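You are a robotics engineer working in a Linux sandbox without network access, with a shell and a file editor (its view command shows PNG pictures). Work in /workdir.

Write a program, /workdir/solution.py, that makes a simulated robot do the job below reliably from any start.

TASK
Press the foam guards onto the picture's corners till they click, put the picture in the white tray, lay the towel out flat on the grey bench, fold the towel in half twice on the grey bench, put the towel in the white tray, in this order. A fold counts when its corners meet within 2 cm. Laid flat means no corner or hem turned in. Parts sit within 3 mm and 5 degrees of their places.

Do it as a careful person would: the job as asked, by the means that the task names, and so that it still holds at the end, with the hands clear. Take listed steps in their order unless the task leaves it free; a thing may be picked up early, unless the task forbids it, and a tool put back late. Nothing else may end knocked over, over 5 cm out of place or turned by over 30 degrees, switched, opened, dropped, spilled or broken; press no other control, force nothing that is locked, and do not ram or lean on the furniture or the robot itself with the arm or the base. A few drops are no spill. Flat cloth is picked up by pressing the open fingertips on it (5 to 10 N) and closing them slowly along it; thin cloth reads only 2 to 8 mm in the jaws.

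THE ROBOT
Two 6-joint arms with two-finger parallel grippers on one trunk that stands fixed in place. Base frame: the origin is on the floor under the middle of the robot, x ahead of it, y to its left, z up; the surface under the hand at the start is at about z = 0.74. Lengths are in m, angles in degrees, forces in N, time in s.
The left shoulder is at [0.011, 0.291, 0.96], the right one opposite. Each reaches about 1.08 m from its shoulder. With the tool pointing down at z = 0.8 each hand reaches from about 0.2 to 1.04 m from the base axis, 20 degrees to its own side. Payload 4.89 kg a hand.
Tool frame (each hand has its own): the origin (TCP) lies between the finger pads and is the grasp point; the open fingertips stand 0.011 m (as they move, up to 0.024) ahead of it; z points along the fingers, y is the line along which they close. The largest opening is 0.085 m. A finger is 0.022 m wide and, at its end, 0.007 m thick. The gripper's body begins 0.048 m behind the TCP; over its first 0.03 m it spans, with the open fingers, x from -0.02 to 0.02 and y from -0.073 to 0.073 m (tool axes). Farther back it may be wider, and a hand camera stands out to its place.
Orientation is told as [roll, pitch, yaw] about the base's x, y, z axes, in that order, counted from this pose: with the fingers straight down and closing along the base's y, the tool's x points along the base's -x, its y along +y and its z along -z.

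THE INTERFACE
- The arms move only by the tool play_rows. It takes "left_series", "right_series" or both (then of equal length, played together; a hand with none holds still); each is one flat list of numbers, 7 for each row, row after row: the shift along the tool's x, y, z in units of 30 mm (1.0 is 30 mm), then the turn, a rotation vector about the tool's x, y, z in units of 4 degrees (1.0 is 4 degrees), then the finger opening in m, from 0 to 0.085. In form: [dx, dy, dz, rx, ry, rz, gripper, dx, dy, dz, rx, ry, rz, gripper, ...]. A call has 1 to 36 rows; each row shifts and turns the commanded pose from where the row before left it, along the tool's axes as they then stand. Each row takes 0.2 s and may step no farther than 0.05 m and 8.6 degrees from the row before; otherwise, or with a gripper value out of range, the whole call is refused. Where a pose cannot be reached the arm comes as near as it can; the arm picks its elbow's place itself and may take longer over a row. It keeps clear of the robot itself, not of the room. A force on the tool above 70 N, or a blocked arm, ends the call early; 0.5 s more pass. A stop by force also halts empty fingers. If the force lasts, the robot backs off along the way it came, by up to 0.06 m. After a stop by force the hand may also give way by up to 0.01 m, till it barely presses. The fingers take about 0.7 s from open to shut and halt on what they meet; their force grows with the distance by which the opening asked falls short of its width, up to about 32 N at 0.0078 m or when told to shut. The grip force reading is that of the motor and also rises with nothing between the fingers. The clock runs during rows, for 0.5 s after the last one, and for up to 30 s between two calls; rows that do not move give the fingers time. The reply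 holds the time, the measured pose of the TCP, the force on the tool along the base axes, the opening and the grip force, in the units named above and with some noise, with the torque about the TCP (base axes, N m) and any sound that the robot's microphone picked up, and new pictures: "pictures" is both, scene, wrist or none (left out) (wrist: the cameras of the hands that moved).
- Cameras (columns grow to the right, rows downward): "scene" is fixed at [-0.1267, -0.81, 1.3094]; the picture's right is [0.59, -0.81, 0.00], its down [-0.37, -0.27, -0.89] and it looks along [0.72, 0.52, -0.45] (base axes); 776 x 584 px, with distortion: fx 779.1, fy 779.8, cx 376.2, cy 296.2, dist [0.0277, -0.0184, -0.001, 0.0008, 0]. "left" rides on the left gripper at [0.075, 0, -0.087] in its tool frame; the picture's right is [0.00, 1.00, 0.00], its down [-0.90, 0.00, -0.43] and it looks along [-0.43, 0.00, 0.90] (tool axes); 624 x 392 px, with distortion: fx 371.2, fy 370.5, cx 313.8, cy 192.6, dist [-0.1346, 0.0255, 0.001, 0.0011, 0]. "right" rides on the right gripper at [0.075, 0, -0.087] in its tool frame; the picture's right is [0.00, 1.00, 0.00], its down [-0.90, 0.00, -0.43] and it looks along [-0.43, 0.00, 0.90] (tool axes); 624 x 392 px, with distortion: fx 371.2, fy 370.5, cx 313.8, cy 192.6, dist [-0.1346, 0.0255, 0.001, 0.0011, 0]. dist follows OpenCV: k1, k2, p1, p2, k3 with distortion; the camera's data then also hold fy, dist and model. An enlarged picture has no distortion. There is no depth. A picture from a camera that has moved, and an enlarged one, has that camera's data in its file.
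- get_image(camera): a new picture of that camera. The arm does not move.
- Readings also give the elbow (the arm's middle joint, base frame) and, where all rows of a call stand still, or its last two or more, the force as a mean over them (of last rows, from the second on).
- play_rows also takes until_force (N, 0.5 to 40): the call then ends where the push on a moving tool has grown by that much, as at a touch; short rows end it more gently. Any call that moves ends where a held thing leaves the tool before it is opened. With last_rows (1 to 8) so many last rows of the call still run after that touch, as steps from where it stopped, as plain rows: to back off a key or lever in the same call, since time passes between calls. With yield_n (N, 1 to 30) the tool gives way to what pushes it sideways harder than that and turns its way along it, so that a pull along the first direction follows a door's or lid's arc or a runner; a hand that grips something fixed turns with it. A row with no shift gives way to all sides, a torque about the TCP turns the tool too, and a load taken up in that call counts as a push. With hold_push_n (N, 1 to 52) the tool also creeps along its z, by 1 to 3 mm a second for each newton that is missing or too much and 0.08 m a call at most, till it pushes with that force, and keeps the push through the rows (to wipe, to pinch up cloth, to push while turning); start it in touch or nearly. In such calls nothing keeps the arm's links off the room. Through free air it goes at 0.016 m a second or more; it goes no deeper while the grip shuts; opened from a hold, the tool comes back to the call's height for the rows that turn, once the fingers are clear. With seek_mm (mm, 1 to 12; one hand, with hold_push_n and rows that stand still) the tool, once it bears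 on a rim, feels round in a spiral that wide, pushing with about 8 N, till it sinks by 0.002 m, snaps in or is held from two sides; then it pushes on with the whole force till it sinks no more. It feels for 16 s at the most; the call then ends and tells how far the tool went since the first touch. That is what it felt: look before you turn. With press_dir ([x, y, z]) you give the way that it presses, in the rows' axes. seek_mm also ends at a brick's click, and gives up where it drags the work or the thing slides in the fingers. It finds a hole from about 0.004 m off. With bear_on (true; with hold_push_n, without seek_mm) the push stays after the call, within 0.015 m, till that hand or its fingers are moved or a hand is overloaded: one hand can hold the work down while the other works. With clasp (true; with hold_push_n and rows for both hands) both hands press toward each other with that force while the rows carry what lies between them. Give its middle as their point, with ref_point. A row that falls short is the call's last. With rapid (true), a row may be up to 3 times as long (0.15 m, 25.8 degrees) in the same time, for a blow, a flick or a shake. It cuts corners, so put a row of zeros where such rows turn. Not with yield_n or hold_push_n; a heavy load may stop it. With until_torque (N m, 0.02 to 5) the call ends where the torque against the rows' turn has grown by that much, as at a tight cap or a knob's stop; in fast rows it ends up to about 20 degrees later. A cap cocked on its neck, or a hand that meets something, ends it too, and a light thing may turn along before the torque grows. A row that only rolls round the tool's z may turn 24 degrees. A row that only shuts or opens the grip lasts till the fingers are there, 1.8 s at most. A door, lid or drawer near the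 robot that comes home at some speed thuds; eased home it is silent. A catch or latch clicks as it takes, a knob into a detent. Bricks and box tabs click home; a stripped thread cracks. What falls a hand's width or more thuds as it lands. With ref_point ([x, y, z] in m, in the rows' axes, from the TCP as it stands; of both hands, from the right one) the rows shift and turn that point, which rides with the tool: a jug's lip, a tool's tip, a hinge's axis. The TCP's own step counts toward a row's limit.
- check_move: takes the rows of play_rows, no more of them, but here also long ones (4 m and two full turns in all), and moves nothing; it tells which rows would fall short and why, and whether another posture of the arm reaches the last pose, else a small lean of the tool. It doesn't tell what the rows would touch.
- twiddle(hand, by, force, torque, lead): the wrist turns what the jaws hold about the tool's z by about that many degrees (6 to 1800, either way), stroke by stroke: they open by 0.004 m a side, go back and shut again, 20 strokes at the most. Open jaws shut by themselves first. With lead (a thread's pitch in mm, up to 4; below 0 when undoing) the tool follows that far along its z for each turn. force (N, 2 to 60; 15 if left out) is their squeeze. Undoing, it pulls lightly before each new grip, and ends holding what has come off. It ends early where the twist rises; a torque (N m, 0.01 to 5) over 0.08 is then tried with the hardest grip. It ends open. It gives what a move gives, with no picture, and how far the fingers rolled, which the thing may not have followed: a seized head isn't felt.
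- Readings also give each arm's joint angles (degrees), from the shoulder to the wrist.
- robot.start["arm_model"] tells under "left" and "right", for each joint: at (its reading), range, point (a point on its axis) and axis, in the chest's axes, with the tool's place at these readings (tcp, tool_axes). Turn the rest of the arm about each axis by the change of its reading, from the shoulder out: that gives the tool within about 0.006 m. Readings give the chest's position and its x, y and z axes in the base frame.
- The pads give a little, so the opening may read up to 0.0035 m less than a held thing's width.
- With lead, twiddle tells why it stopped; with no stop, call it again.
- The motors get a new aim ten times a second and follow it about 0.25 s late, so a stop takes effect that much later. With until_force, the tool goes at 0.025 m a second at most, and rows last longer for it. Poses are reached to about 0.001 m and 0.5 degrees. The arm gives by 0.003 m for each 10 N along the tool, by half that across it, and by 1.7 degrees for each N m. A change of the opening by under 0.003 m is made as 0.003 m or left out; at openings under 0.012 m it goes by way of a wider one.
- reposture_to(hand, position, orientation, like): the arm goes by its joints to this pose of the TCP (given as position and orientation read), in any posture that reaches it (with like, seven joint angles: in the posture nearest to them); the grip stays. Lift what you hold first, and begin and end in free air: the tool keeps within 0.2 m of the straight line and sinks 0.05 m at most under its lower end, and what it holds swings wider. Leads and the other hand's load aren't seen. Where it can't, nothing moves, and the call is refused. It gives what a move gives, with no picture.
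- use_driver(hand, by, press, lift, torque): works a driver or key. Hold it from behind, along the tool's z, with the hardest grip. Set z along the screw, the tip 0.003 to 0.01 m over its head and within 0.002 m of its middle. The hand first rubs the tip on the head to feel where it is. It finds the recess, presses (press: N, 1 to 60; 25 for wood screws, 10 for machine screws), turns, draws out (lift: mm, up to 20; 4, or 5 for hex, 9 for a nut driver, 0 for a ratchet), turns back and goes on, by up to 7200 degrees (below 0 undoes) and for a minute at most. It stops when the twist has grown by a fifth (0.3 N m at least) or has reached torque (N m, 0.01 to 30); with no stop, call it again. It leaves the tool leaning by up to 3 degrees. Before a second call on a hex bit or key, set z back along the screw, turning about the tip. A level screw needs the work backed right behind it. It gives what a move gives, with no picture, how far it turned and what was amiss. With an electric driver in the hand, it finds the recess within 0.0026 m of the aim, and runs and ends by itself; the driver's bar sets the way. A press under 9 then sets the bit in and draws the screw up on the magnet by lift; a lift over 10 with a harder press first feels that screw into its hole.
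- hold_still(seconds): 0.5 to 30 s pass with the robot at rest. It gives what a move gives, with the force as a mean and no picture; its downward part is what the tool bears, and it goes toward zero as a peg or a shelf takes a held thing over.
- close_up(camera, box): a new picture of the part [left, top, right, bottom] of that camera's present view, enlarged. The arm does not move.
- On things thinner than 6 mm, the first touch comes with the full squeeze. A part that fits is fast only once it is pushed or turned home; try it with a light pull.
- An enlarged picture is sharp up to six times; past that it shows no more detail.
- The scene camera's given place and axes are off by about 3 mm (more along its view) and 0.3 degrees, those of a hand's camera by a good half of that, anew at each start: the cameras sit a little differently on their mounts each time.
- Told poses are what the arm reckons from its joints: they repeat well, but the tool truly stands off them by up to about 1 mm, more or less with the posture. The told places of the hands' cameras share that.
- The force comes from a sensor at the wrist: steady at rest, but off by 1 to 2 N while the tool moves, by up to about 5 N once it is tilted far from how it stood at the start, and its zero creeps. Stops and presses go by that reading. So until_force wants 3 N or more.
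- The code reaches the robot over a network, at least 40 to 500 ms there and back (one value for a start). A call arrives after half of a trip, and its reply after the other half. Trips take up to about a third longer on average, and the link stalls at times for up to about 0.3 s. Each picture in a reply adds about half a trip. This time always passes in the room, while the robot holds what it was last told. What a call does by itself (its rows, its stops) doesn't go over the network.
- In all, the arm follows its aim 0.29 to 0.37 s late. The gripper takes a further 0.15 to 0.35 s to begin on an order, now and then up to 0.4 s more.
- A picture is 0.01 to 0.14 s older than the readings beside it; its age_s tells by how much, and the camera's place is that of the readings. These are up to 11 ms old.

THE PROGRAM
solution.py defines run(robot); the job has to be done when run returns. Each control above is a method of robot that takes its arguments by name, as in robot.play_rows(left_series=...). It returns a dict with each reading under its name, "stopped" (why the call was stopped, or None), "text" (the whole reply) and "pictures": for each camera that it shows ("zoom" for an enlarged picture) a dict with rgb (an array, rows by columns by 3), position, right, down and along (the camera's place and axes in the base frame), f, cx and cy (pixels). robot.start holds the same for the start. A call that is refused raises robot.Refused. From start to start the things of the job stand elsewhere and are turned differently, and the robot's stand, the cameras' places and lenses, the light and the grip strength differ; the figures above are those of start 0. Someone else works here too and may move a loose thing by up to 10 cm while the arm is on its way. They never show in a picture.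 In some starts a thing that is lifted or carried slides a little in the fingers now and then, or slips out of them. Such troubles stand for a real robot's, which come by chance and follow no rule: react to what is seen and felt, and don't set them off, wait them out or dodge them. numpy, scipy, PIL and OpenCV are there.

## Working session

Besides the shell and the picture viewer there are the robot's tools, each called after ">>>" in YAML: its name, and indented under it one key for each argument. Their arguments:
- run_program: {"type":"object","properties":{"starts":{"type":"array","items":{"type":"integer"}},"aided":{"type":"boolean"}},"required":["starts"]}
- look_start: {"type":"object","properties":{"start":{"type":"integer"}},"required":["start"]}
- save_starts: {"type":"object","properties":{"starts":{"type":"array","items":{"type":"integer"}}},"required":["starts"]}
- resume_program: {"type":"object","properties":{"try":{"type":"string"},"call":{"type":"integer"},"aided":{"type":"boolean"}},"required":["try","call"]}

Start 0 reads:
t: 0.0
left_position: [0.5536, 0.0886, 1.0699]
left_orientation: [0.0, 0.1, 0.0]
left_force: [0.0, 0.0, 0.0]
left_ft_torque: [0.0, 0.0, 0.0]
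left_finger_gap: 0.0851
left_finger_force: 0.1
left_joint angles: [20.8, 12.6, 0.0, 86.7, 99.2, 90.0, 20.9]
left_elbow: [0.1442, 0.3809, 1.375]
right_position: [0.5493, -0.3742, 1.0163]
right_orientation: [0.0, 0.0, 0.0]
right_force: [0.0, 0.0, 0.0]
right_ft_torque: [0.0, 0.0, 0.0]
right_finger_gap: 0.0851
right_finger_force: 0.1
right_joint angles: [-10.5, 0.2, 0.0, 108.6, 108.9, 90.0, -10.5]
right_elbow: [0.063, -0.4129, 1.385]
chest position: [0.0001, 0.0, 0.96]
chest axes: [[1.0, 0.0, 0.0], [0.0, 1.0, 0.0], [0.0, 0.0, 1.0]]
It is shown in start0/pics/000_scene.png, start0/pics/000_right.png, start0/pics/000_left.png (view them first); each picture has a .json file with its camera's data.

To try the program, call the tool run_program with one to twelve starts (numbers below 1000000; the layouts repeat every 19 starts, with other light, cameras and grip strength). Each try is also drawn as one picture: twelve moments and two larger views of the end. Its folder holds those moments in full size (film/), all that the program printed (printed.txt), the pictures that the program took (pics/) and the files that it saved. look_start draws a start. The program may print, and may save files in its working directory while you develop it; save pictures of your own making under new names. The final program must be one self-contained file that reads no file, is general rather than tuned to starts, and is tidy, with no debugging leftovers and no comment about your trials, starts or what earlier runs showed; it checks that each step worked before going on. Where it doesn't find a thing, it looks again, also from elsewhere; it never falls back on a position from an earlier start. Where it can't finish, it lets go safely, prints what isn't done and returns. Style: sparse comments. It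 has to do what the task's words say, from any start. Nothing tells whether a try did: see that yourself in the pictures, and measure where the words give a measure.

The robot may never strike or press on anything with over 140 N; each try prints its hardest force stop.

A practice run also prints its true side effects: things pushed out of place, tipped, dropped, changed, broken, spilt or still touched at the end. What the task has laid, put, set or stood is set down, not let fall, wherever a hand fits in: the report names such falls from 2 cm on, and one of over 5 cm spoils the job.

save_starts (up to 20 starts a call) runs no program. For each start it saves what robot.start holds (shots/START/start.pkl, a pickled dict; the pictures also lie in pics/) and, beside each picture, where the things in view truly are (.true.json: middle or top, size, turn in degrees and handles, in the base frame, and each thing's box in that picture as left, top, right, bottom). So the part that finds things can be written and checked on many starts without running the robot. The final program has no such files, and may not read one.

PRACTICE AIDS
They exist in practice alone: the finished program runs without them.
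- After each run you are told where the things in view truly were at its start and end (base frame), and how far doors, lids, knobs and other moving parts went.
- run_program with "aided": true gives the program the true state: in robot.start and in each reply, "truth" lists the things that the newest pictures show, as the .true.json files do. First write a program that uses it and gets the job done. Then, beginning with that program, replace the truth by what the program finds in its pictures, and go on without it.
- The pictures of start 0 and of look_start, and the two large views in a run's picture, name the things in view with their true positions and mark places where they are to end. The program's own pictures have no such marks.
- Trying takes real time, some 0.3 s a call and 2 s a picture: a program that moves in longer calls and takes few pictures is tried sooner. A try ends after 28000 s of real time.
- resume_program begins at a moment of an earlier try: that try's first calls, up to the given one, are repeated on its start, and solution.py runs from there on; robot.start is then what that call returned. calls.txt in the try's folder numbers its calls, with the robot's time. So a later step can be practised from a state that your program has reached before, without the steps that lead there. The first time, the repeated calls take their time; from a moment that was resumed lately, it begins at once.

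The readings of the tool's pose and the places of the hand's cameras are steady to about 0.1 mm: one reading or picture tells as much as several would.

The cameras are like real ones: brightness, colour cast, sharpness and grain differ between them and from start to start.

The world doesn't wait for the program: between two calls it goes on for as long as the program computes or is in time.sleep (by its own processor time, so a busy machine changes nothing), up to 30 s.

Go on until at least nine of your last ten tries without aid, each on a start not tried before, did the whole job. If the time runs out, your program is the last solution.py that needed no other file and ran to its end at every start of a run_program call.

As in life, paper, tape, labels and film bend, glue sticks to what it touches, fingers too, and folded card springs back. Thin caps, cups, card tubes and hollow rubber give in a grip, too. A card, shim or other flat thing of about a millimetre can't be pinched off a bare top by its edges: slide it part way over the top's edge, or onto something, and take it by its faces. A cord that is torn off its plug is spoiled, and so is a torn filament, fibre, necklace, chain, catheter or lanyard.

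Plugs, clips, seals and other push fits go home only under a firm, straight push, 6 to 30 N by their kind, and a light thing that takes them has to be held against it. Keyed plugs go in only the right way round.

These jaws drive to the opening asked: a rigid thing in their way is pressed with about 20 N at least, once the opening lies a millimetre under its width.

```bash
cd /workdir; ls -laR . | head -50; cat start0/pics/*.json; nproc; free -g; python3 -V
```

```text
.:
total 16
drwxr-xr-x  4 agent agent 4096 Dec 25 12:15 .
drwxr-xr-x 22 root  root  4096 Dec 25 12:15 ..
drwxr-xr-x  2 agent agent 4096 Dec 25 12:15 pics
drwxr-xr-x  3 agent agent 4096 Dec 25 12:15 start0

./pics:
total 8
drwxr-xr-x 2 agent agent 4096 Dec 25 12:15 .
drwxr-xr-x 4 agent agent 4096 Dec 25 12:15 ..

./start0:
total 12
drwxr-xr-x 3 agent agent 4096 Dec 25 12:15 .
drwxr-xr-x 4 agent agent 4096 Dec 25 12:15 ..
drwxr-xr-x 2 agent agent 4096 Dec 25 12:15 pics

./start0/pics:
total 1180
drwxr-xr-x 2 agent agent   4096 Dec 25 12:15 .
drwxr-xr-x 3 agent agent   4096 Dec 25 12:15 ..
-rw-r--r-- 1 agent agent    272 Jan  1  1970 000_left.json
-rw-r--r-- 1 agent agent 341878 Jan  1  1970 000_left.png
-rw-r--r-- 1 agent agent    269 Jan  1  1970 000_right.json
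-rw-r--r-- 1 agent agent 272896 Jan  1  1970 000_right.png
-rw-r--r-- 1 agent agent    275 Jan  1  1970 000_scene.json
-rw-r--r-- 1 agent agent 567487 Jan  1  1970 000_scene.png
{"position": [0.4794, 0.0883, 1.1571], "right": [-0.0015, 1.0, 0.0007], "down": [0.9036, 0.0011, 0.4285], "along": [0.4285, 0.0013, -0.9036], "f": 371.2, "cx": 313.8, "cy": 192.6, "fy": 370.5, "dist": [-0.1346, 0.0255, 0.001, 0.0011, 0], "model": "radial", "age_s": 0.025}{"position": [0.4742, -0.375, 1.1033], "right": [-0.001, 1.0, 0.0011], "down": [0.903, 0.0003, 0.4297], "along": [0.4297, 0.0014, -0.903], "f": 371.2, "cx": 313.8, "cy": 192.6, "fy": 370.5, "dist": [-0.1346, 0.0255, 0.001, 0.0011, 0], "model": "radial", "age_s": 0.023}{"position": [-0.1267, -0.81, 1.3094], "right": [0.5877, -0.8091, 0.0], "down": [-0.368, -0.2673, -0.8906], "along": [0.7205, 0.5234, -0.4548], "f": 779.1, "cx": 376.2, "cy": 296.2, "fy": 779.8, "dist": [0.0277, -0.0184, -0.001, 0.0008, 0], "model": "radial", "age_s": 0.029}2
               total        used        free      shared  buff/cache   available
Mem:               3           0           3           0           0           3
Swap:              0           0           0
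Python 3.13.15
```

View /workdir/start0/pics/000_scene.png

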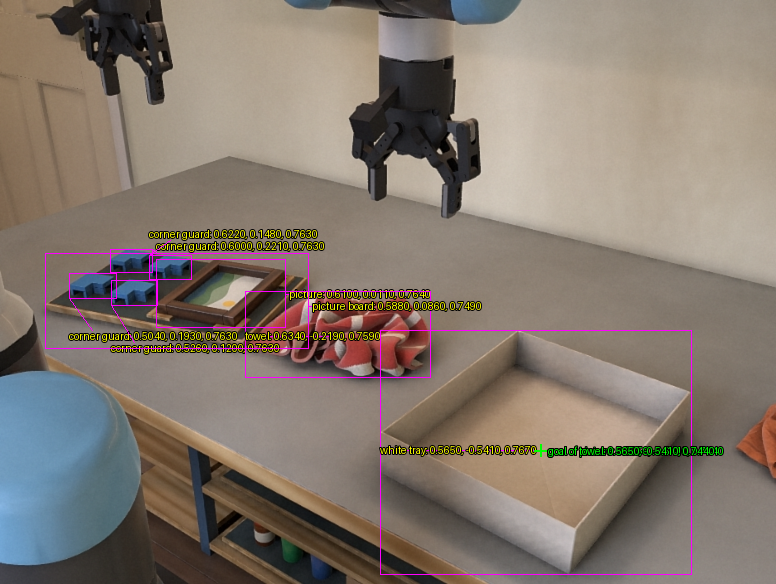

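View /workdir/start0/pics/000_left.png

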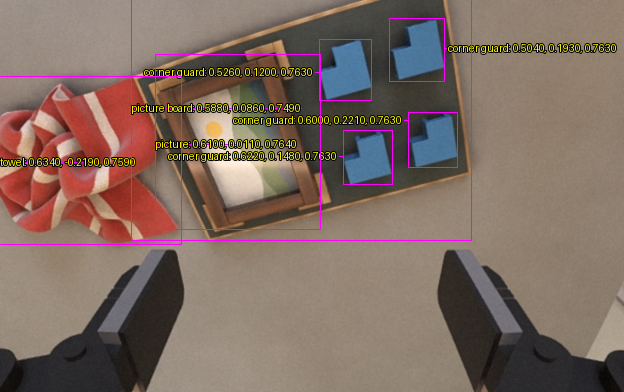

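View /workdir/start0/pics/000_right.png

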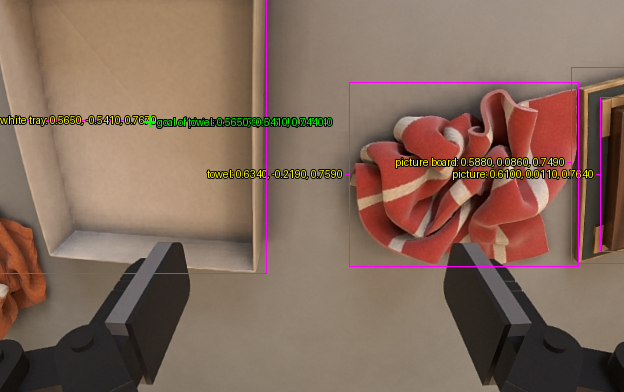

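>>> save_starts:
  starts: [0,1,2,3,4,5,6,7,8,9,10,11,12,13,14,15,16,17,18]

```text
shots/0: start.pkl, pics/000_scene.true.json, pics/000_right.true.json, pics/000_left.true.json
shots/1: start.pkl, pics/000_scene.true.json, pics/000_right.true.json, pics/000_left.true.json
shots/2: start.pkl, pics/000_scene.true.json, pics/000_right.true.json, pics/000_left.true.json
shots/3: start.pkl, pics/000_scene.true.json, pics/000_right.true.json, pics/000_left.true.json
shots/4: start.pkl, pics/000_scene.true.json, pics/000_right.true.json, pics/000_left.true.json
shots/5: start.pkl, pics/000_scene.true.json, pics/000_right.true.json, pics/000_left.true.json
shots/6: start.pkl, pics/000_scene.true.json, pics/000_right.true.json, pics/000_left.true.json
shots/7: start.pkl, pics/000_scene.true.json, pics/000_right.true.json, pics/000_left.true.json
shots/8: start.pkl, pics/000_scene.true.json, pics/000_right.true.json, pics/000_left.true.json
shots/9: start.pkl, pics/000_scene.true.json, pics/000_right.true.json, pics/000_left.true.json
shots/10: start.pkl, pics/000_scene.true.json, pics/000_right.true.json, pics/000_left.true.json
shots/11: start.pkl, pics/000_scene.true.json, pics/000_right.true.json, pics/000_left.true.json
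shots/12: start.pkl, pics/000_scene.true.json, pics/000_right.true.json, pics/000_left.true.json
shots/13: start.pkl, pics/000_scene.true.json, pics/000_right.true.json, pics/000_left.true.json
shots/14: start.pkl, pics/000_scene.true.json, pics/000_right.true.json, pics/000_left.true.json
shots/15: start.pkl, pics/000_scene.true.json, pics/000_right.true.json, pics/000_left.true.json
shots/16: start.pkl, pics/000_scene.true.json, pics/000_right.true.json, pics/000_left.true.json
shots/17: start.pkl, pics/000_scene.true.json, pics/000_right.true.json, pics/000_left.true.json
shots/18: start.pkl, pics/000_scene.true.json, pics/000_right.true.json, pics/000_left.true.json
```

```bash
cd /workdir; ls -la shots/0 shots/0/pics; for f in shots/0/pics/*.true.json; do echo $f; cat $f; echo; done; python3 -c "
import pickle
s=pickle.load(open('shots/0/start.pkl','rb'))
for k,v in s.items():
    if k=='pictures':
        for c,p in v.items():
            print(c,{a:(b.shape if a=='rgb' else b) for a,b in p.items()})
    else: print(k,repr(v))
"; pip list 2>/dev/null
```

```text
shots/0:
total 2780
drwxr-xr-x  3 agent agent    4096 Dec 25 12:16 .
drwxr-xr-x 21 agent agent    4096 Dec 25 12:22 ..
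drwxr-xr-x  2 agent agent    4096 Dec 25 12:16 pics
-rw-r--r--  1 agent agent 2832144 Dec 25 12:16 start.pkl

shots/0/pics:
total 1232
drwxr-xr-x 2 agent agent   4096 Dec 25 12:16 .
drwxr-xr-x 3 agent agent   4096 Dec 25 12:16 ..
-rw-r--r-- 1 agent agent    272 Jan  1  1970 000_left.json
-rw-r--r-- 1 agent agent 351816 Jan  1  1970 000_left.png
-rw-r--r-- 1 agent agent   1713 Jan  1  1970 000_left.true.json
-rw-r--r-- 1 agent agent    269 Jan  1  1970 000_right.json
-rw-r--r-- 1 agent agent 283459 Jan  1  1970 000_right.png
-rw-r--r-- 1 agent agent   1628 Jan  1  1970 000_right.true.json
-rw-r--r-- 1 agent agent    275 Jan  1  1970 000_scene.json
-rw-r--r-- 1 agent agent 586654 Jan  1  1970 000_scene.png
-rw-r--r-- 1 agent agent   1745 Jan  1  1970 000_scene.true.json
shots/0/pics/000_left.true.json
{"time_s": 0.0, "things": [{"name": "corner guard", "centre": [0.6, 0.221, 0.763], "size": [0.048, 0.048, 0.019], "yaw": -164.0, "tilt": 0, "foot_top_z": [0.754, 0.773], "box": [408, 112, 457, 167]}, {"name": "corner guard", "centre": [0.622, 0.148, 0.763], "size": [0.048, 0.048, 0.019], "yaw": -164.0, "tilt": 0, "foot_top_z": [0.754, 0.773], "box": [343, 130, 392, 184]}, {"name": "corner guard", "centre": [0.504, 0.193, 0.763], "size": [0.048, 0.048, 0.019], "yaw": -164.0, "tilt": 0, "foot_top_z": [0.754, 0.773], "box": [389, 18, 444, 81]}, {"name": "corner guard", "centre": [0.526, 0.12, 0.763], "size": [0.048, 0.048, 0.019], "yaw": -164.0, "tilt": 0, "foot_top_z": [0.754, 0.773], "box": [319, 39, 371, 100]}, {"name": "picture", "centre": [0.61, 0.011, 0.764], "size": [0.17, 0.13, 0.02], "yaw": -164.0, "tilt": 0, "foot_top_z": [0.754, 0.774], "box": [155, 54, 320, 229]}, {"name": "white tray", "top": [0.565, -0.541, 0.744], "size": [0.22, 0.28], "yaw": -94.0}, {"name": "towel",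 "centre": [0.634, -0.219, 0.759], "corners": [[0.532, -0.11, 0.743], [0.594, -0.321, 0.755], [0.69, -0.312, 0.767], [0.727, -0.087, 0.744]], "top_z": 0.802, "own_corners": [[0.586, -0.234, 0.743], [0.639, -0.338, 0.743], [0.727, -0.087, 0.744], [0.532, -0.11, 0.743]], "lies_open": 0.31, "box": [-17, 76, 181, 244]}, {"name": "grey bench", "top": [0.77, -0.22, 0.74], "size": [1.58, 0.8], "yaw": -90.0}, {"name": "white tray", "centre": [0.565, -0.541, 0.767], "size": [0.23, 0.29, 0.055], "yaw": -94.0, "tilt": 0, "foot_top_z": [0.74, 0.795]}, {"name": "picture board", "centre": [0.588, 0.086, 0.749], "size": [0.22, 0.34, 0.019], "yaw": -164.0, "tilt": 0, "foot_top_z": [0.74, 0.759], "box": [131, -20, 471, 240]}]}
shots/0/pics/000_right.true.json
{"time_s": 0.0, "things": [{"name": "corner guard", "centre": [0.6, 0.221, 0.763], "size": [0.048, 0.048, 0.019], "yaw": -164.0, "tilt": 0, "foot_top_z": [0.754, 0.773]}, {"name": "corner guard", "centre": [0.622, 0.148, 0.763], "size": [0.048, 0.048, 0.019], "yaw": -164.0, "tilt": 0, "foot_top_z": [0.754, 0.773]}, {"name": "corner guard", "centre": [0.504, 0.193, 0.763], "size": [0.048, 0.048, 0.019], "yaw": -164.0, "tilt": 0, "foot_top_z": [0.754, 0.773]}, {"name": "corner guard", "centre": [0.526, 0.12, 0.763], "size": [0.048, 0.048, 0.019], "yaw": -164.0, "tilt": 0, "foot_top_z": [0.754, 0.773]}, {"name": "picture", "centre": [0.61, 0.011, 0.764], "size": [0.17, 0.13, 0.02], "yaw": -164.0, "tilt": 0, "foot_top_z": [0.754, 0.774], "box": [600, 97, 647, 251]}, {"name": "white tray", "top": [0.565, -0.541, 0.744], "size": [0.22, 0.28], "yaw": -94.0}, {"name": "towel", "centre": [0.634, -0.219, 0.759], "corners": [[0.532, -0.11, 0.743], [0.594, -0.321, 0.755], [0.69, -0.312, 0.767], [0.727, -0.087, 0.744]], "top_z": 0.802, "own_corners":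 [[0.586, -0.234, 0.743], [0.639, -0.338, 0.743], [0.727, -0.087, 0.744], [0.532, -0.11, 0.743]], "lies_open": 0.31, "box": [349, 82, 578, 266]}, {"name": "grey bench", "top": [0.77, -0.22, 0.74], "size": [1.58, 0.8], "yaw": -90.0}, {"name": "white tray", "centre": [0.565, -0.541, 0.767], "size": [0.23, 0.29, 0.055], "yaw": -94.0, "tilt": 0, "foot_top_z": [0.74, 0.795], "box": [-16, -27, 266, 273]}, {"name": "picture board", "centre": [0.588, 0.086, 0.749], "size": [0.22, 0.34, 0.019], "yaw": -164.0, "tilt": 0, "foot_top_z": [0.74, 0.759], "box": [571, 67, 647, 263]}]}
shots/0/pics/000_scene.true.json
{"time_s": 0.0, "things": [{"name": "corner guard", "centre": [0.6, 0.221, 0.763], "size": [0.048, 0.048, 0.019], "yaw": -164.0, "tilt": 0, "foot_top_z": [0.754, 0.773], "box": [110, 249, 152, 272]}, {"name": "corner guard", "centre": [0.622, 0.148, 0.763], "size": [0.048, 0.048, 0.019], "yaw": -164.0, "tilt": 0, "foot_top_z": [0.754, 0.773], "box": [149, 255, 191, 279]}, {"name": "corner guard", "centre": [0.504, 0.193, 0.763], "size": [0.048, 0.048, 0.019], "yaw": -164.0, "tilt": 0, "foot_top_z": [0.754, 0.773], "box": [69, 273, 116, 298]}, {"name": "corner guard", "centre": [0.526, 0.12, 0.763], "size": [0.048, 0.048, 0.019], "yaw": -164.0, "tilt": 0, "foot_top_z": [0.754, 0.773], "box": [111, 280, 157, 305]}, {"name": "picture", "centre": [0.61, 0.011, 0.764], "size": [0.17, 0.13, 0.02], "yaw": -164.0, "tilt": 0, "foot_top_z": [0.754, 0.774], "box": [156, 259, 285, 327]}, {"name": "white tray", "top": [0.565, -0.541, 0.744], "size": [0.22, 0.28], "yaw": -94.0}, {"name": "towel", "centre": [0.634, -0.219, 0.759], "corners": [[0.532, -0.11, 0.743], [0.594, -0.321, 0.755], [0.69, -0.312, 0.767], [0.727, -0.087, 0.744]], "top_z": 0.802, "own_corners": [[0.586, -0.234, 0.743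], [0.639, -0.338, 0.743], [0.727, -0.087, 0.744], [0.532, -0.11, 0.743]], "lies_open": 0.31, "box": [245, 291, 430, 377]}, {"name": "grey bench", "top": [0.77, -0.22, 0.74], "size": [1.58, 0.8], "yaw": -90.0}, {"name": "white tray", "centre": [0.565, -0.541, 0.767], "size": [0.23, 0.29, 0.055], "yaw": -94.0, "tilt": 0, "foot_top_z": [0.74, 0.795], "box": [380, 330, 691, 574]}, {"name": "picture board", "centre": [0.588, 0.086, 0.749], "size": [0.22, 0.34, 0.019], "yaw": -164.0, "tilt": 0, "foot_top_z": [0.74, 0.759], "box": [45, 253, 308, 348]}]}
stopped None
text 't: 0.0\nleft_position: [0.5536, 0.0886, 1.0699]\nleft_orientation: [0.0, 0.1, 0.0]\nleft_force: [0.0, 0.0, 0.0]\nleft_ft_torque: [0.0, 0.0, 0.0]\nleft_finger_gap: 0.0851\nleft_finger_force: 0.1\nleft_joint angles: [20.8, 12.6, 0.0, 86.7, 99.2, 90.0, 20.9]\nleft_elbow: [0.1442, 0.3809, 1.375]\nright_position: [0.5493, -0.3742, 1.0163]\nright_orientation: [0.0, 0.0, 0.0]\nright_force: [0.0, 0.0, 0.0]\nright_ft_torque: [0.0, 0.0, 0.0]\nright_finger_gap: 0.0851\nright_finger_force: 0.1\nright_joint angles: [-10.5, 0.2, 0.0, 108.6, 108.9, 90.0, -10.5]\nright_elbow: [0.063, -0.4129, 1.385]\nchest position: [0.0001, 0.0, 0.96]\nchest axes: [[1.0, 0.0, 0.0], [0.0, 1.0, 0.0], [0.0, 0.0, 1.0]]'
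t 0.0
left_position [0.5536, 0.0886, 1.0699]
left_orientation [0.0, 0.1, 0.0]
left_force [0.0, 0.0, 0.0]
left_ft_torque [0.0, 0.0, 0.0]
left_finger_gap 0.0851
left_finger_force 0.1
left_joint angles [20.8, 12.6, 0.0, 86.7, 99.2, 90.0, 20.9]
left_elbow [0.1442, 0.3809, 1.375]
right_position [0.5493, -0.3742, 1.0163]
right_orientation [0.0, 0.0, 0.0]
right_force [0.0, 0.0, 0.0]
right_ft_torque [0.0, 0.0, 0.0]
right_finger_gap 0.0851
right_finger_force 0.1
right_joint angles [-10.5, 0.2, 0.0, 108.6, 108.9, 90.0, -10.5]
right_elbow [0.063, -0.4129, 1.385]
chest position [0.0001, 0.0, 0.96]
chest axes [[1.0, 0.0, 0.0], [0.0, 1.0, 0.0], [0.0, 0.0, 1.0]]
scene {'position': array([-0.1267, -0.81  ,  1.3094]), 'right': array([ 0.5877, -0.8091,  0.    ]), 'down': array([-0.368 , -0.2673, -0.8906]), 'along': array([ 0.7205,  0.5234, -0.4548]), 'f': 779.1, 'cx': 376.2, 'cy': 296.2, 'fy': 779.8, 'dist': array([ 0.0277, -0.0184, -0.001 ,  0.0008,  0.    ]), 'model': 'radial', 'age_s': 0.029, 'rgb': (584, 776, 3)}
right {'position': array([ 0.4742, -0.375 ,  1.1033]), 'right': array([-0.001 ,  1.    ,  0.0011]), 'down': array([9.030e-01, 3.000e-04, 4.297e-01]), 'along': array([ 0.4297,  0.0014, -0.903 ]), 'f': 371.2, 'cx': 313.8, 'cy': 192.6, 'fy': 370.5, 'dist': array([-0.1346,  0.0255,  0.001 ,  0.0011,  0.    ]), 'model': 'radial', 'age_s': 0.023, 'rgb': (392, 624, 3)}
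left {'position': array([0.4794, 0.0883, 1.1571]), 'right': array([-1.5e-03,  1.0e+00,  7.0e-04]), 'down': array([0.9036, 0.0011, 0.4285]), 'along': array([ 0.4285,  0.0013, -0.9036]), 'f': 371.2, 'cx': 313.8, 'cy': 192.6, 'fy': 370.5, 'dist': array([-0.1346,  0.0255,  0.001 ,  0.0011,  0.    ]), 'model': 'radial', 'age_s': 0.025, 'rgb': (392, 624, 3)}
arm_model {'left': {'at': [20.82, 12.57, 0.0, 86.65, 99.17, 89.95, 20.85], 'range': [[-170.0, 170.0], [-95.0, 112.0], [0.0, 0.0], [2.0, 164.0], [-66.0, 273.0], [-170.0, 170.0], [-175.0, 175.0]], 'point': [[0.06, 0.42, 0.0], [0.011, 0.291, 0.0], [0.011, 0.291, 0.0], [0.144, 0.3806, 0.4148], [0.5056, 0.243, 0.352], [0.4605, 0.1243, 0.352], [0.5539, 0.0887, 0.2519]], 'axis': [[0.0, 0.0, -1.0], [0.3554, 0.9347, 0.0], [0.0, 0.0, 0.0], [0.3554, 0.9347, 0.0], [-0.3554, -0.9347, 0.0], [0.9347, -0.3554, -0.0009], [0.0012, 0.0005, 1.0]], 'slides': [False, False, False, False, False, False, False], 'tcp': [0.5537, 0.0887, 0.1098], 'tool_axes': [[-1.0, -0.0006, 0.0012], [-0.0006, 1.0, -0.0005], [-0.0012, -0.0005, -1.0]]}, 'right': {'at': [-10.48, 0.23, 0.0, 108.63, 108.86, 90.0, -10.47], 'range': [[-170.0, 170.0], [-95.0, 112.0], [0.0, 0.0], [2.0, 164.0], [-66.0, 273.0], [-170.0, 170.0], [-175.0, 175.0]], 'point': [[0.06, -0.42, 0.0], [0.0851, -0.2843, 0.0], [0.0851, -0.2843, 0.0], [0.0629, -0.4134, 0.425], [0.4277, -0.4809, 0.2983], [0.4508, -0.356, 0.2983], [0.5492, -0.3742, 0.1983]], 'axis': [[0.0, 0.0, 1.0], [0.1819, 0.9833, 0.0], [0.0, 0.0, 0.0], [0.1819, 0.9833, 0.0], [-0.1819, -0.9833, 0.0], [-0.9833, 0.1819, -0.0001], [0.0001, -0.0001, -1.0]], 'slides': [False, False, False, False, False, False, False], 'tcp': [0.5492, -0.3742, 0.0563], 'tool_axes': [[-1.0, 0.0001, -0.0001], [0.0001, 1.0, -0.0001], [0.0001, -0.0001, -1.0]]}}
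```

```bash
cd /workdir; python3 - <<'E'
import json,pickle,cv2,numpy as np
for s in range(19):
    T={}
    for c in ['scene','left','right']:
        j=json.load(open(f'shots/{s}/pics/000_{c}.true.json'))
        for t in j['things']:
            T[(t['name'],str(t.get('centre',t.get('top'))))]=t
    st=pickle.load(open(f'shots/{s}/start.pkl','rb'))
    print('==',s,st['left_position'],st['left_orientation'],st['right_position'],st['right_orientation'],st['pictures']['scene']['position'], st['chest position'])
    for k,t in T.items():
        if t['name']=='towel': print('  towel',t['centre'],t['own_corners'],t['top_z'],t['lies_open'])
        else: print('  ',t['name'],t.get('centre',t.get('top')),t['size'],t['yaw'])
ims=[cv2.resize(cv2.imread(f'shots/{s}/pics/000_scene.png'),None,fx=.62,fy=.62,interpolation=cv2.INTER_AREA) for s in range(19)]
ims.append(ims[0]*0)
cv2.imwrite('pics/m1.png',np.vstack([np.hstack(ims[i*4:i*4+4]) for i in range(3)]))
cv2.imwrite('pics/m2.png',np.vstack([np.hstack(ims[i*4:i*4+4]) for i in range(3,5)]))
E
python3 -c "import numpy,scipy,cv2,PIL;print(numpy.__version__,scipy.__version__,cv2.__version__)"; python3 -c "import mujoco"; python3 -c "import matplotlib"; which gcc g++ cc
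```

```text
== 0 [0.5536, 0.0886, 1.0699] [0.0, 0.1, 0.0] [0.5493, -0.3742, 1.0163] [0.0, 0.0, 0.0] [-0.1267 -0.81    1.3094] [0.0001, 0.0, 0.96]
   corner guard [0.6, 0.221, 0.763] [0.048, 0.048, 0.019] -164.0
   corner guard [0.622, 0.148, 0.763] [0.048, 0.048, 0.019] -164.0
   corner guard [0.504, 0.193, 0.763] [0.048, 0.048, 0.019] -164.0
   corner guard [0.526, 0.12, 0.763] [0.048, 0.048, 0.019] -164.0
   picture [0.61, 0.011, 0.764] [0.17, 0.13, 0.02] -164.0
   white tray [0.565, -0.541, 0.744] [0.22, 0.28] -94.0
  towel [0.634, -0.219, 0.759] [[0.586, -0.234, 0.743], [0.639, -0.338, 0.743], [0.727, -0.087, 0.744], [0.532, -0.11, 0.743]] 0.802 0.31
   grey bench [0.77, -0.22, 0.74] [1.58, 0.8] -90.0
   white tray [0.565, -0.541, 0.767] [0.23, 0.29, 0.055] -94.0
   picture board [0.588, 0.086, 0.749] [0.22, 0.34, 0.019] -164.0
== 1 [0.5528, 0.0918, 1.0367] [0.0, 0.0, 0.0] [0.6294, -0.3892, 1.1035] [0.0, 0.0, 0.0] [0.032  0.5938 1.2375] [-0.0001, -0.0, 0.96]
   corner guard [0.479, 0.187, 0.763] [0.048, 0.048, 0.019] -125.0
   corner guard [0.542, 0.143, 0.763] [0.048, 0.048, 0.019] -125.0
   corner guard [0.422, 0.105, 0.763] [0.048, 0.048, 0.019] -125.0
   corner guard [0.484, 0.061, 0.763] [0.048, 0.048, 0.019] -125.0
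   picture [0.618, 0.029, 0.764] [0.17, 0.13, 0.02] -125.0
   white tray [0.524, -0.553, 0.744] [0.22, 0.28] -101.0
  towel [0.505, -0.153, 0.761] [[0.462, -0.181, 0.743], [0.546, -0.265, 0.744], [0.542, -0.044, 0.766], [0.358, -0.145, 0.745]] 0.803 0.3
   grey bench [0.72, -0.22, 0.74] [1.58, 0.8] -90.0
   picture board [0.554, 0.074, 0.749] [0.22, 0.34, 0.019] -125.0
   white tray [0.524, -0.553, 0.767] [0.23, 0.29, 0.055] -101.0
== 2 [0.5518, 0.098, 0.9997] [0.0, 0.0, 0.0] [0.533, -0.3297, 1.0542] [0.0, 0.0, 0.0] [0.847  0.9549 1.3212] [0.0001, 0.0002, 0.9602]
   corner guard [0.655, 0.179, 0.763] [0.048, 0.048, 0.019] 177.0
   corner guard [0.651, 0.103, 0.763] [0.048, 0.048, 0.019] 177.0
   corner guard [0.555, 0.184, 0.763] [0.048, 0.048, 0.019] 177.0
   corner guard [0.551, 0.108, 0.763] [0.048, 0.048, 0.019] 177.0
   picture [0.595, -0.022, 0.764] [0.17, 0.13, 0.02] 177.0
   white tray [0.458, -0.547, 0.744] [0.22, 0.28] -91.0
  towel [0.43, -0.212, 0.763] [[0.391, -0.238, 0.743], [0.492, -0.301, 0.743], [0.443, -0.078, 0.743], [0.292, -0.238, 0.743]] 0.803 0.25
   grey bench [0.67, -0.27, 0.74] [1.58, 0.8] -90.0
   picture board [0.599, 0.056, 0.749] [0.22, 0.34, 0.019] 177.0
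   white tray [0.458, -0.547, 0.767] [0.23, 0.29, 0.055] -91.0
== 3 [0.5502, 0.1051, 1.0583] [0.0, 0.0, -0.1] [0.5607, -0.2962, 1.0426] [0.0, 0.0, 0.0] [0.8599 1.0305 1.3064] [0.0002, 0.0001, 0.96]
   corner guard [0.686, -0.038, 0.763] [0.048, 0.048, 0.019] 10.0
   corner guard [0.673, 0.037, 0.763] [0.048, 0.048, 0.019] 10.0
   corner guard [0.784, -0.022, 0.763] [0.048, 0.048, 0.019] 10.0
   corner guard [0.772, 0.053, 0.763] [0.048, 0.048, 0.019] 10.0
   picture [0.701, 0.171, 0.764] [0.17, 0.13, 0.02] 10.0
   white tray [0.612, -0.447, 0.744] [0.22, 0.28] -73.0
  towel [0.555, -0.164, 0.762] [[0.523, -0.2, 0.743], [0.628, -0.254, 0.743], [0.55, -0.016, 0.744], [0.426, -0.171, 0.743]] 0.811 0.27
   grey bench [0.82, -0.17, 0.74] [1.58, 0.8] -90.0
   white tray [0.612, -0.447, 0.767] [0.23, 0.29, 0.055] -73.0
   picture board [0.714, 0.094, 0.749] [0.22, 0.34, 0.019] 10.0
== 4 [0.6432, 0.0651, 1.0015] [0.0, 0.0, -0.1] [0.5737, -0.3843, 1.0079] [0.0, 0.0, 0.0] [0.7308 0.5994 1.2558] [0.0, 0.0001, 0.9601]
   corner guard [0.615, 0.127, 0.763] [0.048, 0.048, 0.019] 158.0
   corner guard [0.587, 0.057, 0.763] [0.048, 0.048, 0.019] 158.0
   corner guard [0.522, 0.164, 0.763] [0.048, 0.048, 0.019] 158.0
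   corner guard [0.494, 0.094, 0.763] [0.048, 0.048, 0.019] 158.0
   picture [0.493, -0.043, 0.764] [0.17, 0.13, 0.02] 158.0
   white tray [0.462, -0.509, 0.744] [0.22, 0.28] -82.0
  towel [0.474, -0.196, 0.767] [[0.445, -0.234, 0.743], [0.557, -0.266, 0.743], [0.457, -0.049, 0.764], [0.359, -0.257, 0.743]] 0.816 0.26
   grey bench [0.67, -0.27, 0.74] [1.58, 0.8] -90.0
   picture board [0.522, 0.029, 0.749] [0.22, 0.34, 0.019] 158.0
   white tray [0.462, -0.509, 0.767] [0.23, 0.29, 0.055] -82.0
== 5 [0.5518, 0.0997, 1.0226] [0.0, -0.1, 0.1] [0.6541, -0.4656, 1.046] [0.0, 0.0, 0.0] [0.8846 0.6128 1.1776] [-0.0001, -0.0001, 0.9599]
   corner guard [0.463, 0.211, 0.763] [0.048, 0.048, 0.019] -170.0
   corner guard [0.476, 0.136, 0.763] [0.048, 0.048, 0.019] -170.0
   corner guard [0.365, 0.193, 0.763] [0.048, 0.048, 0.019] -170.0
   corner guard [0.378, 0.118, 0.763] [0.048, 0.048, 0.019] -170.0
   picture [0.45, 0.001, 0.764] [0.17, 0.13, 0.02] -170.0
  towel [0.518, -0.137, 0.764] [[0.483, -0.169, 0.743], [0.591, -0.216, 0.743], [0.51, 0.013, 0.776], [0.382, -0.175, 0.743]] 0.802 0.26
   grey bench [0.67, -0.17, 0.74] [1.58, 0.8] -90.0
   picture board [0.436, 0.078, 0.749] [0.22, 0.34, 0.019] -170.0
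   white tray [0.474, -0.424, 0.767] [0.23, 0.29, 0.055] -111.0
2.3.5 1.16.1 4.12.0Traceback (most recent call last):
  File "<stdin>", line 12, in <module>
KeyError: 'size'
Traceback (most recent call last):
  File "<string>", line 1, in <module>
    import matplotlib
ModuleNotFoundError: No module named 'matplotlib'
which: no gcc in (/usr/local/sbin:/usr/local/bin:/usr/sbin:/usr/bin:/sbin:/bin)
which: no g++ in (/usr/local/sbin:/usr/local/bin:/usr/sbin:/usr/bin:/sbin:/bin)
which: no cc in (/usr/local/sbin:/usr/local/bin:/usr/sbin:/usr/bin:/sbin:/bin)
```

View /workdir/pics/m1.png

```text
The path /workdir/pics/m1.png does not exist. Please provide a valid path.
```

View /workdir/pics/m2.png

```text
The path /workdir/pics/m2.png does not exist. Please provide a valid path.
```

```bash
cd /workdir; python3 - <<'E'
import json,pickle,cv2,numpy as np
for s in range(5,19):
    T={}
    for c in ['scene','left','right']:
        j=json.load(open(f'shots/{s}/pics/000_{c}.true.json'))
        for t in j['things']:
            T[(t['name'],str(t.get('centre',t.get('top'))))]=t
    st=pickle.load(open(f'shots/{s}/start.pkl','rb'))
    print('==',s,st['left_position'],st['right_position'],st['pictures']['scene']['position'])
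    g=0
    for k,t in T.items():
        if t['name']=='towel': print('  towel',t['centre'],t.get('own_corners'),t['top_z'],t['lies_open'])
        elif t['name']=='corner guard':
            g+=1
            if g==1: print('  ',t['name'],t.get('centre',t.get('top')),t.get('size'),t.get('yaw'))
        elif t['name']=='white tray' and 'top' in t and 'size' in t: pass
        else: print('  ',t['name'],t.get('centre',t.get('top')),t.get('size'),t.get('yaw'), '' if 'size' in t else t)
ims=[cv2.resize(cv2.imread(f'shots/{s}/pics/000_scene.png'),(480,360),interpolation=cv2.INTER_AREA) for s in range(19)]
ims.append(ims[0]*0)
cv2.imwrite('pics/m1.png',np.vstack([np.hstack(ims[i*4:i*4+4]) for i in range(3)]))
cv2.imwrite('pics/m2.png',np.vstack([np.hstack(ims[i*4:i*4+4]) for i in range(3,5)]))
E
python3 -c "import mujoco; print(mujoco.__version__)"
```

```text
== 5 [0.5518, 0.0997, 1.0226] [0.6541, -0.4656, 1.046] [0.8846 0.6128 1.1776]
   corner guard [0.463, 0.211, 0.763] [0.048, 0.048, 0.019] -170.0
   picture [0.45, 0.001, 0.764] [0.17, 0.13, 0.02] -170.0 
  towel [0.518, -0.137, 0.764] [[0.483, -0.169, 0.743], [0.591, -0.216, 0.743], [0.51, 0.013, 0.776], [0.382, -0.175, 0.743]] 0.802 0.26
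   grey bench [0.67, -0.17, 0.74] [1.58, 0.8] -90.0 
   picture board [0.436, 0.078, 0.749] [0.22, 0.34, 0.019] -170.0 
   white tray [0.474, -0.424, 0.767] [0.23, 0.29, 0.055] -111.0 
   orange t-shirt [0.671, -0.77, 0.772] None None {'name': 'orange t-shirt', 'centre': [0.671, -0.77, 0.772], 'corners': [[0.568, -0.769, 0.751], [0.721, -0.885, 0.752], [0.781, -0.79, 0.746], [0.598, -0.674, 0.744]], 'top_z': 0.848, 'own_corners': [[0.586, -0.785, 0.742], [0.663, -0.767, 0.741], [0.719, -0.869, 0.741], [0.614, -0.696, 0.741]], 'lies_open': 0.2, 'neck': [0.761, -0.798, 0.742], 'box': [-17, 15, 121, 210]}
== 6 [0.5988, 0.2334, 1.083] [0.5054, -0.242, 1.0966] [-0.0063  1.0964  1.1381]
   corner guard [0.568, 0.107, 0.763] [0.048, 0.048, 0.019] -18.0
   picture [0.678, 0.286, 0.764] [0.17, 0.13, 0.02] -18.0 
  towel [0.454, -0.053, 0.762] [[0.417, -0.078, 0.743], [0.511, -0.146, 0.743], [0.489, 0.087, 0.743], [0.315, -0.033, 0.743]] 0.812 0.26
   grey bench [0.72, -0.12, 0.74] [1.58, 0.8] -90.0 
   picture board [0.654, 0.212, 0.749] [0.22, 0.34, 0.019] -18.0 
   white tray [0.483, -0.477, 0.767] [0.23, 0.29, 0.055] -90.0 
== 7 [0.5456, 0.1276, 1.044] [0.535, -0.3384, 1.055] [0.2711 0.6815 1.2092]
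   corner guard [0.521, 0.194, 0.763] [0.048, 0.048, 0.019] -106.0
   picture [0.704, 0.091, 0.764] [0.17, 0.13, 0.02] -106.0 
  towel [0.658, -0.221, 0.759] [[0.612, -0.237, 0.743], [0.668, -0.339, 0.743], [0.76, -0.088, 0.743], [0.531, -0.131, 0.744]] 0.803 0.32
   grey bench [0.77, -0.27, 0.74] [1.58, 0.8] -90.0 
   picture board [0.629, 0.112, 0.749] [0.22, 0.34, 0.019] -106.0 
   white tray [0.545, -0.604, 0.767] [0.23, 0.29, 0.055] -88.0 
== 8 [0.5578, 0.0582, 1.0834] [0.4908, -0.3516, 1.1031] [-0.094  -0.9558  1.0639]
   corner guard [0.711, 0.086, 0.763] [0.048, 0.048, 0.019] 131.0
   picture [0.525, -0.01, 0.764] [0.17, 0.13, 0.02] 131.0 
  towel [0.597, -0.197, 0.761] [[0.548, -0.203, 0.743], [0.6, -0.307, 0.743], [0.689, -0.072, 0.744], [0.486, -0.114, 0.769]] 0.806 0.27
   grey bench [0.72, -0.27, 0.74] [1.58, 0.8] -90.0 
   picture board [0.584, 0.041, 0.749] [0.22, 0.34, 0.019] 131.0 
   white tray [0.509, -0.529, 0.767] [0.23, 0.29, 0.055] -103.0 
== 9 [0.5986, 0.093, 1.0563] [0.5099, -0.3654, 0.9947] [0.7138 0.589  1.1962]
   corner guard [0.774, 0.004, 0.763] [0.048, 0.048, 0.019] 96.0
   picture [0.566, 0.032, 0.764] [0.17, 0.13, 0.02] 96.0 
  towel [0.536, -0.218, 0.761] [[0.495, -0.244, 0.743], [0.578, -0.324, 0.743], [0.561, -0.082, 0.743], [0.383, -0.206, 0.743]] 0.816 0.29
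   grey bench [0.72, -0.32, 0.74] [1.58, 0.8] -90.0 
   picture board [0.644, 0.04, 0.749] [0.22, 0.34, 0.019] 96.0 
   white tray [0.516, -0.661, 0.767] [0.23, 0.29, 0.055] -94.0 
== 10 [0.5404, 0.1482, 1.0095] [0.603, -0.4079, 1.0978] [ 0.0381 -0.8827  1.2699]
   corner guard [0.558, 0.075, 0.763] [0.048, 0.048, 0.019] -56.0
   picture [0.755, 0.149, 0.764] [0.17, 0.13, 0.02] -56.0 
  towel [0.55, -0.166, 0.763] [[0.511, -0.186, 0.743], [0.604, -0.258, 0.743], [0.573, -0.034, 0.753], [0.416, -0.162, 0.743]] 0.807 0.23
   grey bench [0.77, -0.22, 0.74] [1.58, 0.8] -90.0 
   picture board [0.69, 0.105, 0.749] [0.22, 0.34, 0.019] -56.0 
   white tray [0.541, -0.507, 0.767] [0.23, 0.29, 0.055] -82.0 
== 11 [0.5586, 0.0447, 1.064] [0.4916, -0.4248, 1.0416] [0.2422 0.6347 1.2942]
   corner guard [0.498, 0.147, 0.763] [0.048, 0.048, 0.019] 157.0
   picture [0.373, -0.022, 0.764] [0.17, 0.13, 0.02] 157.0 
  towel [0.403, -0.203, 0.762] [[0.361, -0.231, 0.743], [0.444, -0.314, 0.745], [0.453, -0.077, 0.761], [0.258, -0.195, 0.744]] 0.81 0.29
   grey bench [0.62, -0.22, 0.74] [1.58, 0.8] -90.0 
   white tray [0.384, -0.571, 0.767] [0.23, 0.29, 0.055] -85.0 
   picture board [0.403, 0.05, 0.749] [0.22, 0.34, 0.019] 157.0 
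== 12 [0.5566, 0.0664, 1.0692] [0.574, -0.5484, 1.0204] [0.9566 0.4859 1.2314]
   corner guard [0.459, 0.083, 0.763] [0.048, 0.048, 0.019] -92.0
   picture [0.661, 0.027, 0.764] [0.17, 0.13, 0.02] -92.0 
  towel [0.501, -0.225, 0.76] [[0.439, -0.261, 0.743], [0.547, -0.334, 0.743], [0.541, -0.101, 0.744], [0.355, -0.209, 0.745]] 0.804 0.31
   grey bench [0.67, -0.32, 0.74] [1.58, 0.8] -90.0 
   white tray [0.453, -0.557, 0.767] [0.23, 0.29, 0.055] -85.0 
   picture board [0.583, 0.029, 0.749] [0.22, 0.34, 0.019] -92.0 
== 13 [0.5603, -0.0087, 1.0687] [0.5245, -0.5453, 1.0604] [ 0.0453 -1.0258  1.2494]
   corner guard [0.661, -0.162, 0.763] [0.048, 0.048, 0.019] 41.0
   picture [0.566, 0.026, 0.764] [0.17, 0.13, 0.02] 41.0 
  towel [0.45, -0.219, 0.762] [[0.413, -0.249, 0.743], [0.517, -0.299, 0.743], [0.439, -0.072, 0.744], [0.314, -0.239, 0.743]] 0.803 0.27
   grey bench [0.67, -0.32, 0.74] [1.58, 0.8] -90.0 
   white tray [0.476, -0.569, 0.767] [0.23, 0.29, 0.055] -107.0 
   picture board [0.617, -0.034, 0.749] [0.22, 0.34, 0.019] 41.0 
== 14 [0.5095, 0.2337, 1.0823] [0.6033, -0.2384, 1.0685] [0.4826 0.794  1.1745]
   corner guard [0.509, 0.252, 0.763] [0.048, 0.048, 0.019] -81.0
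   picture [0.718, 0.234, 0.764] [0.17, 0.13, 0.02] -81.0 
  towel [0.461, -0.009, 0.761] [[0.4, -0.034, 0.743], [0.51, -0.11, 0.743], [0.515, 0.109, 0.776], [0.309, 0.013, 0.744]] 0.811 0.3
   grey bench [0.67, -0.12, 0.74] [1.58, 0.8] -90.0 
   picture board [0.641, 0.222, 0.749] [0.22, 0.34, 0.019] -81.0 
   white tray [0.473, -0.414, 0.767] [0.23, 0.29, 0.055] -62.0 
== 15 [0.5405, 0.1472, 1.0243] [0.5457, -0.3429, 1.0826] [0.1584 0.7287 1.129 ]
   corner guard [0.329, -0.026, 0.763] [0.048, 0.048, 0.019] 3.0
   picture [0.368, 0.18, 0.764] [0.17, 0.13, 0.02] 3.0 
  towel [0.417, -0.109, 0.764] [[0.39, -0.147, 0.743], [0.498, -0.189, 0.743], [0.403, 0.029, 0.757], [0.276, -0.16, 0.745]] 0.812 0.29
   grey bench [0.62, -0.17, 0.74] [1.58, 0.8] -90.0 
   picture board [0.372, 0.102, 0.749] [0.22, 0.34, 0.019] 3.0 
   white tray [0.398, -0.476, 0.767] [0.23, 0.29, 0.055] -92.0 
== 16 [0.4739, -0.0171, 1.102] [0.5017, -0.4242, 1.1026] [0.939  0.503  1.2437]
   corner guard [0.379, -0.089, 0.763] [0.048, 0.048, 0.019] -4.0
   picture [0.442, 0.111, 0.764] [0.17, 0.13, 0.02] -4.0 
  towel [0.503, -0.222, 0.76] [[0.477, -0.264, 0.743], [0.588, -0.299, 0.744], [0.503, -0.093, 0.783], [0.355, -0.272, 0.743]] 0.8 0.3
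   grey bench [0.67, -0.27, 0.74] [1.58, 0.8] -90.0 
   picture board [0.437, 0.033, 0.749] [0.22, 0.34, 0.019] -4.0 
   white tray [0.478, -0.543, 0.767] [0.23, 0.29, 0.055] -68.0 
== 17 [0.5689, 0.2082, 1.0545] [0.4991, -0.2549, 1.1031] [0.3624 1.0519 1.4295]
   corner guard [0.446, 0.277, 0.763] [0.048, 0.048, 0.019] -109.0
   picture [0.623, 0.163, 0.764] [0.17, 0.13, 0.02] -109.0 
  towel [0.48, -0.1, 0.762] [[0.441, -0.124, 0.743], [0.53, -0.2, 0.743], [0.506, 0.046, 0.744], [0.349, -0.087, 0.743]] 0.816 0.27
   grey bench [0.62, -0.17, 0.74] [1.58, 0.8] -90.0 
   picture board [0.549, 0.189, 0.749] [0.22, 0.34, 0.019] -109.0 
   white tray [0.389, -0.459, 0.767] [0.23, 0.29, 0.055] -99.0 
== 18 [0.5424, 0.1422, 1.078] [0.671, -0.4502, 1.0216] [0.9349 0.586  1.0843]
   corner guard [0.636, 0.098, 0.763] [0.048, 0.048, 0.019] 104.0
   picture [0.426, 0.099, 0.764] [0.17, 0.13, 0.02] 104.0 
  towel [0.421, -0.141, 0.761] [[0.386, -0.165, 0.743], [0.475, -0.241, 0.743], [0.456, -0.01, 0.743], [0.281, -0.102, 0.743]] 0.812 0.26
   grey bench [0.67, -0.22, 0.74] [1.58, 0.8] -90.0 
   picture board [0.502, 0.117, 0.749] [0.22, 0.34, 0.019] 104.0 
   white tray [0.473, -0.54, 0.767] [0.23, 0.29, 0.055] -87.0 
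   orange t-shirt [0.671, -0.82, 0.772] None None {'name': 'orange t-shirt', 'centre': [0.671, -0.82, 0.772], 'corners': [[0.568, -0.819, 0.751], [0.721, -0.935, 0.752], [0.781, -0.84, 0.746], [0.598, -0.724, 0.744]], 'top_z': 0.848, 'own_corners': [[0.586, -0.835, 0.742], [0.663, -0.817, 0.741], [0.719, -0.919, 0.741], [0.614, -0.746, 0.741]], 'lies_open': 0.2, 'neck': [0.761, -0.848, 0.742], 'box': [-18, 10, 53, 203]}
3.10.0
```

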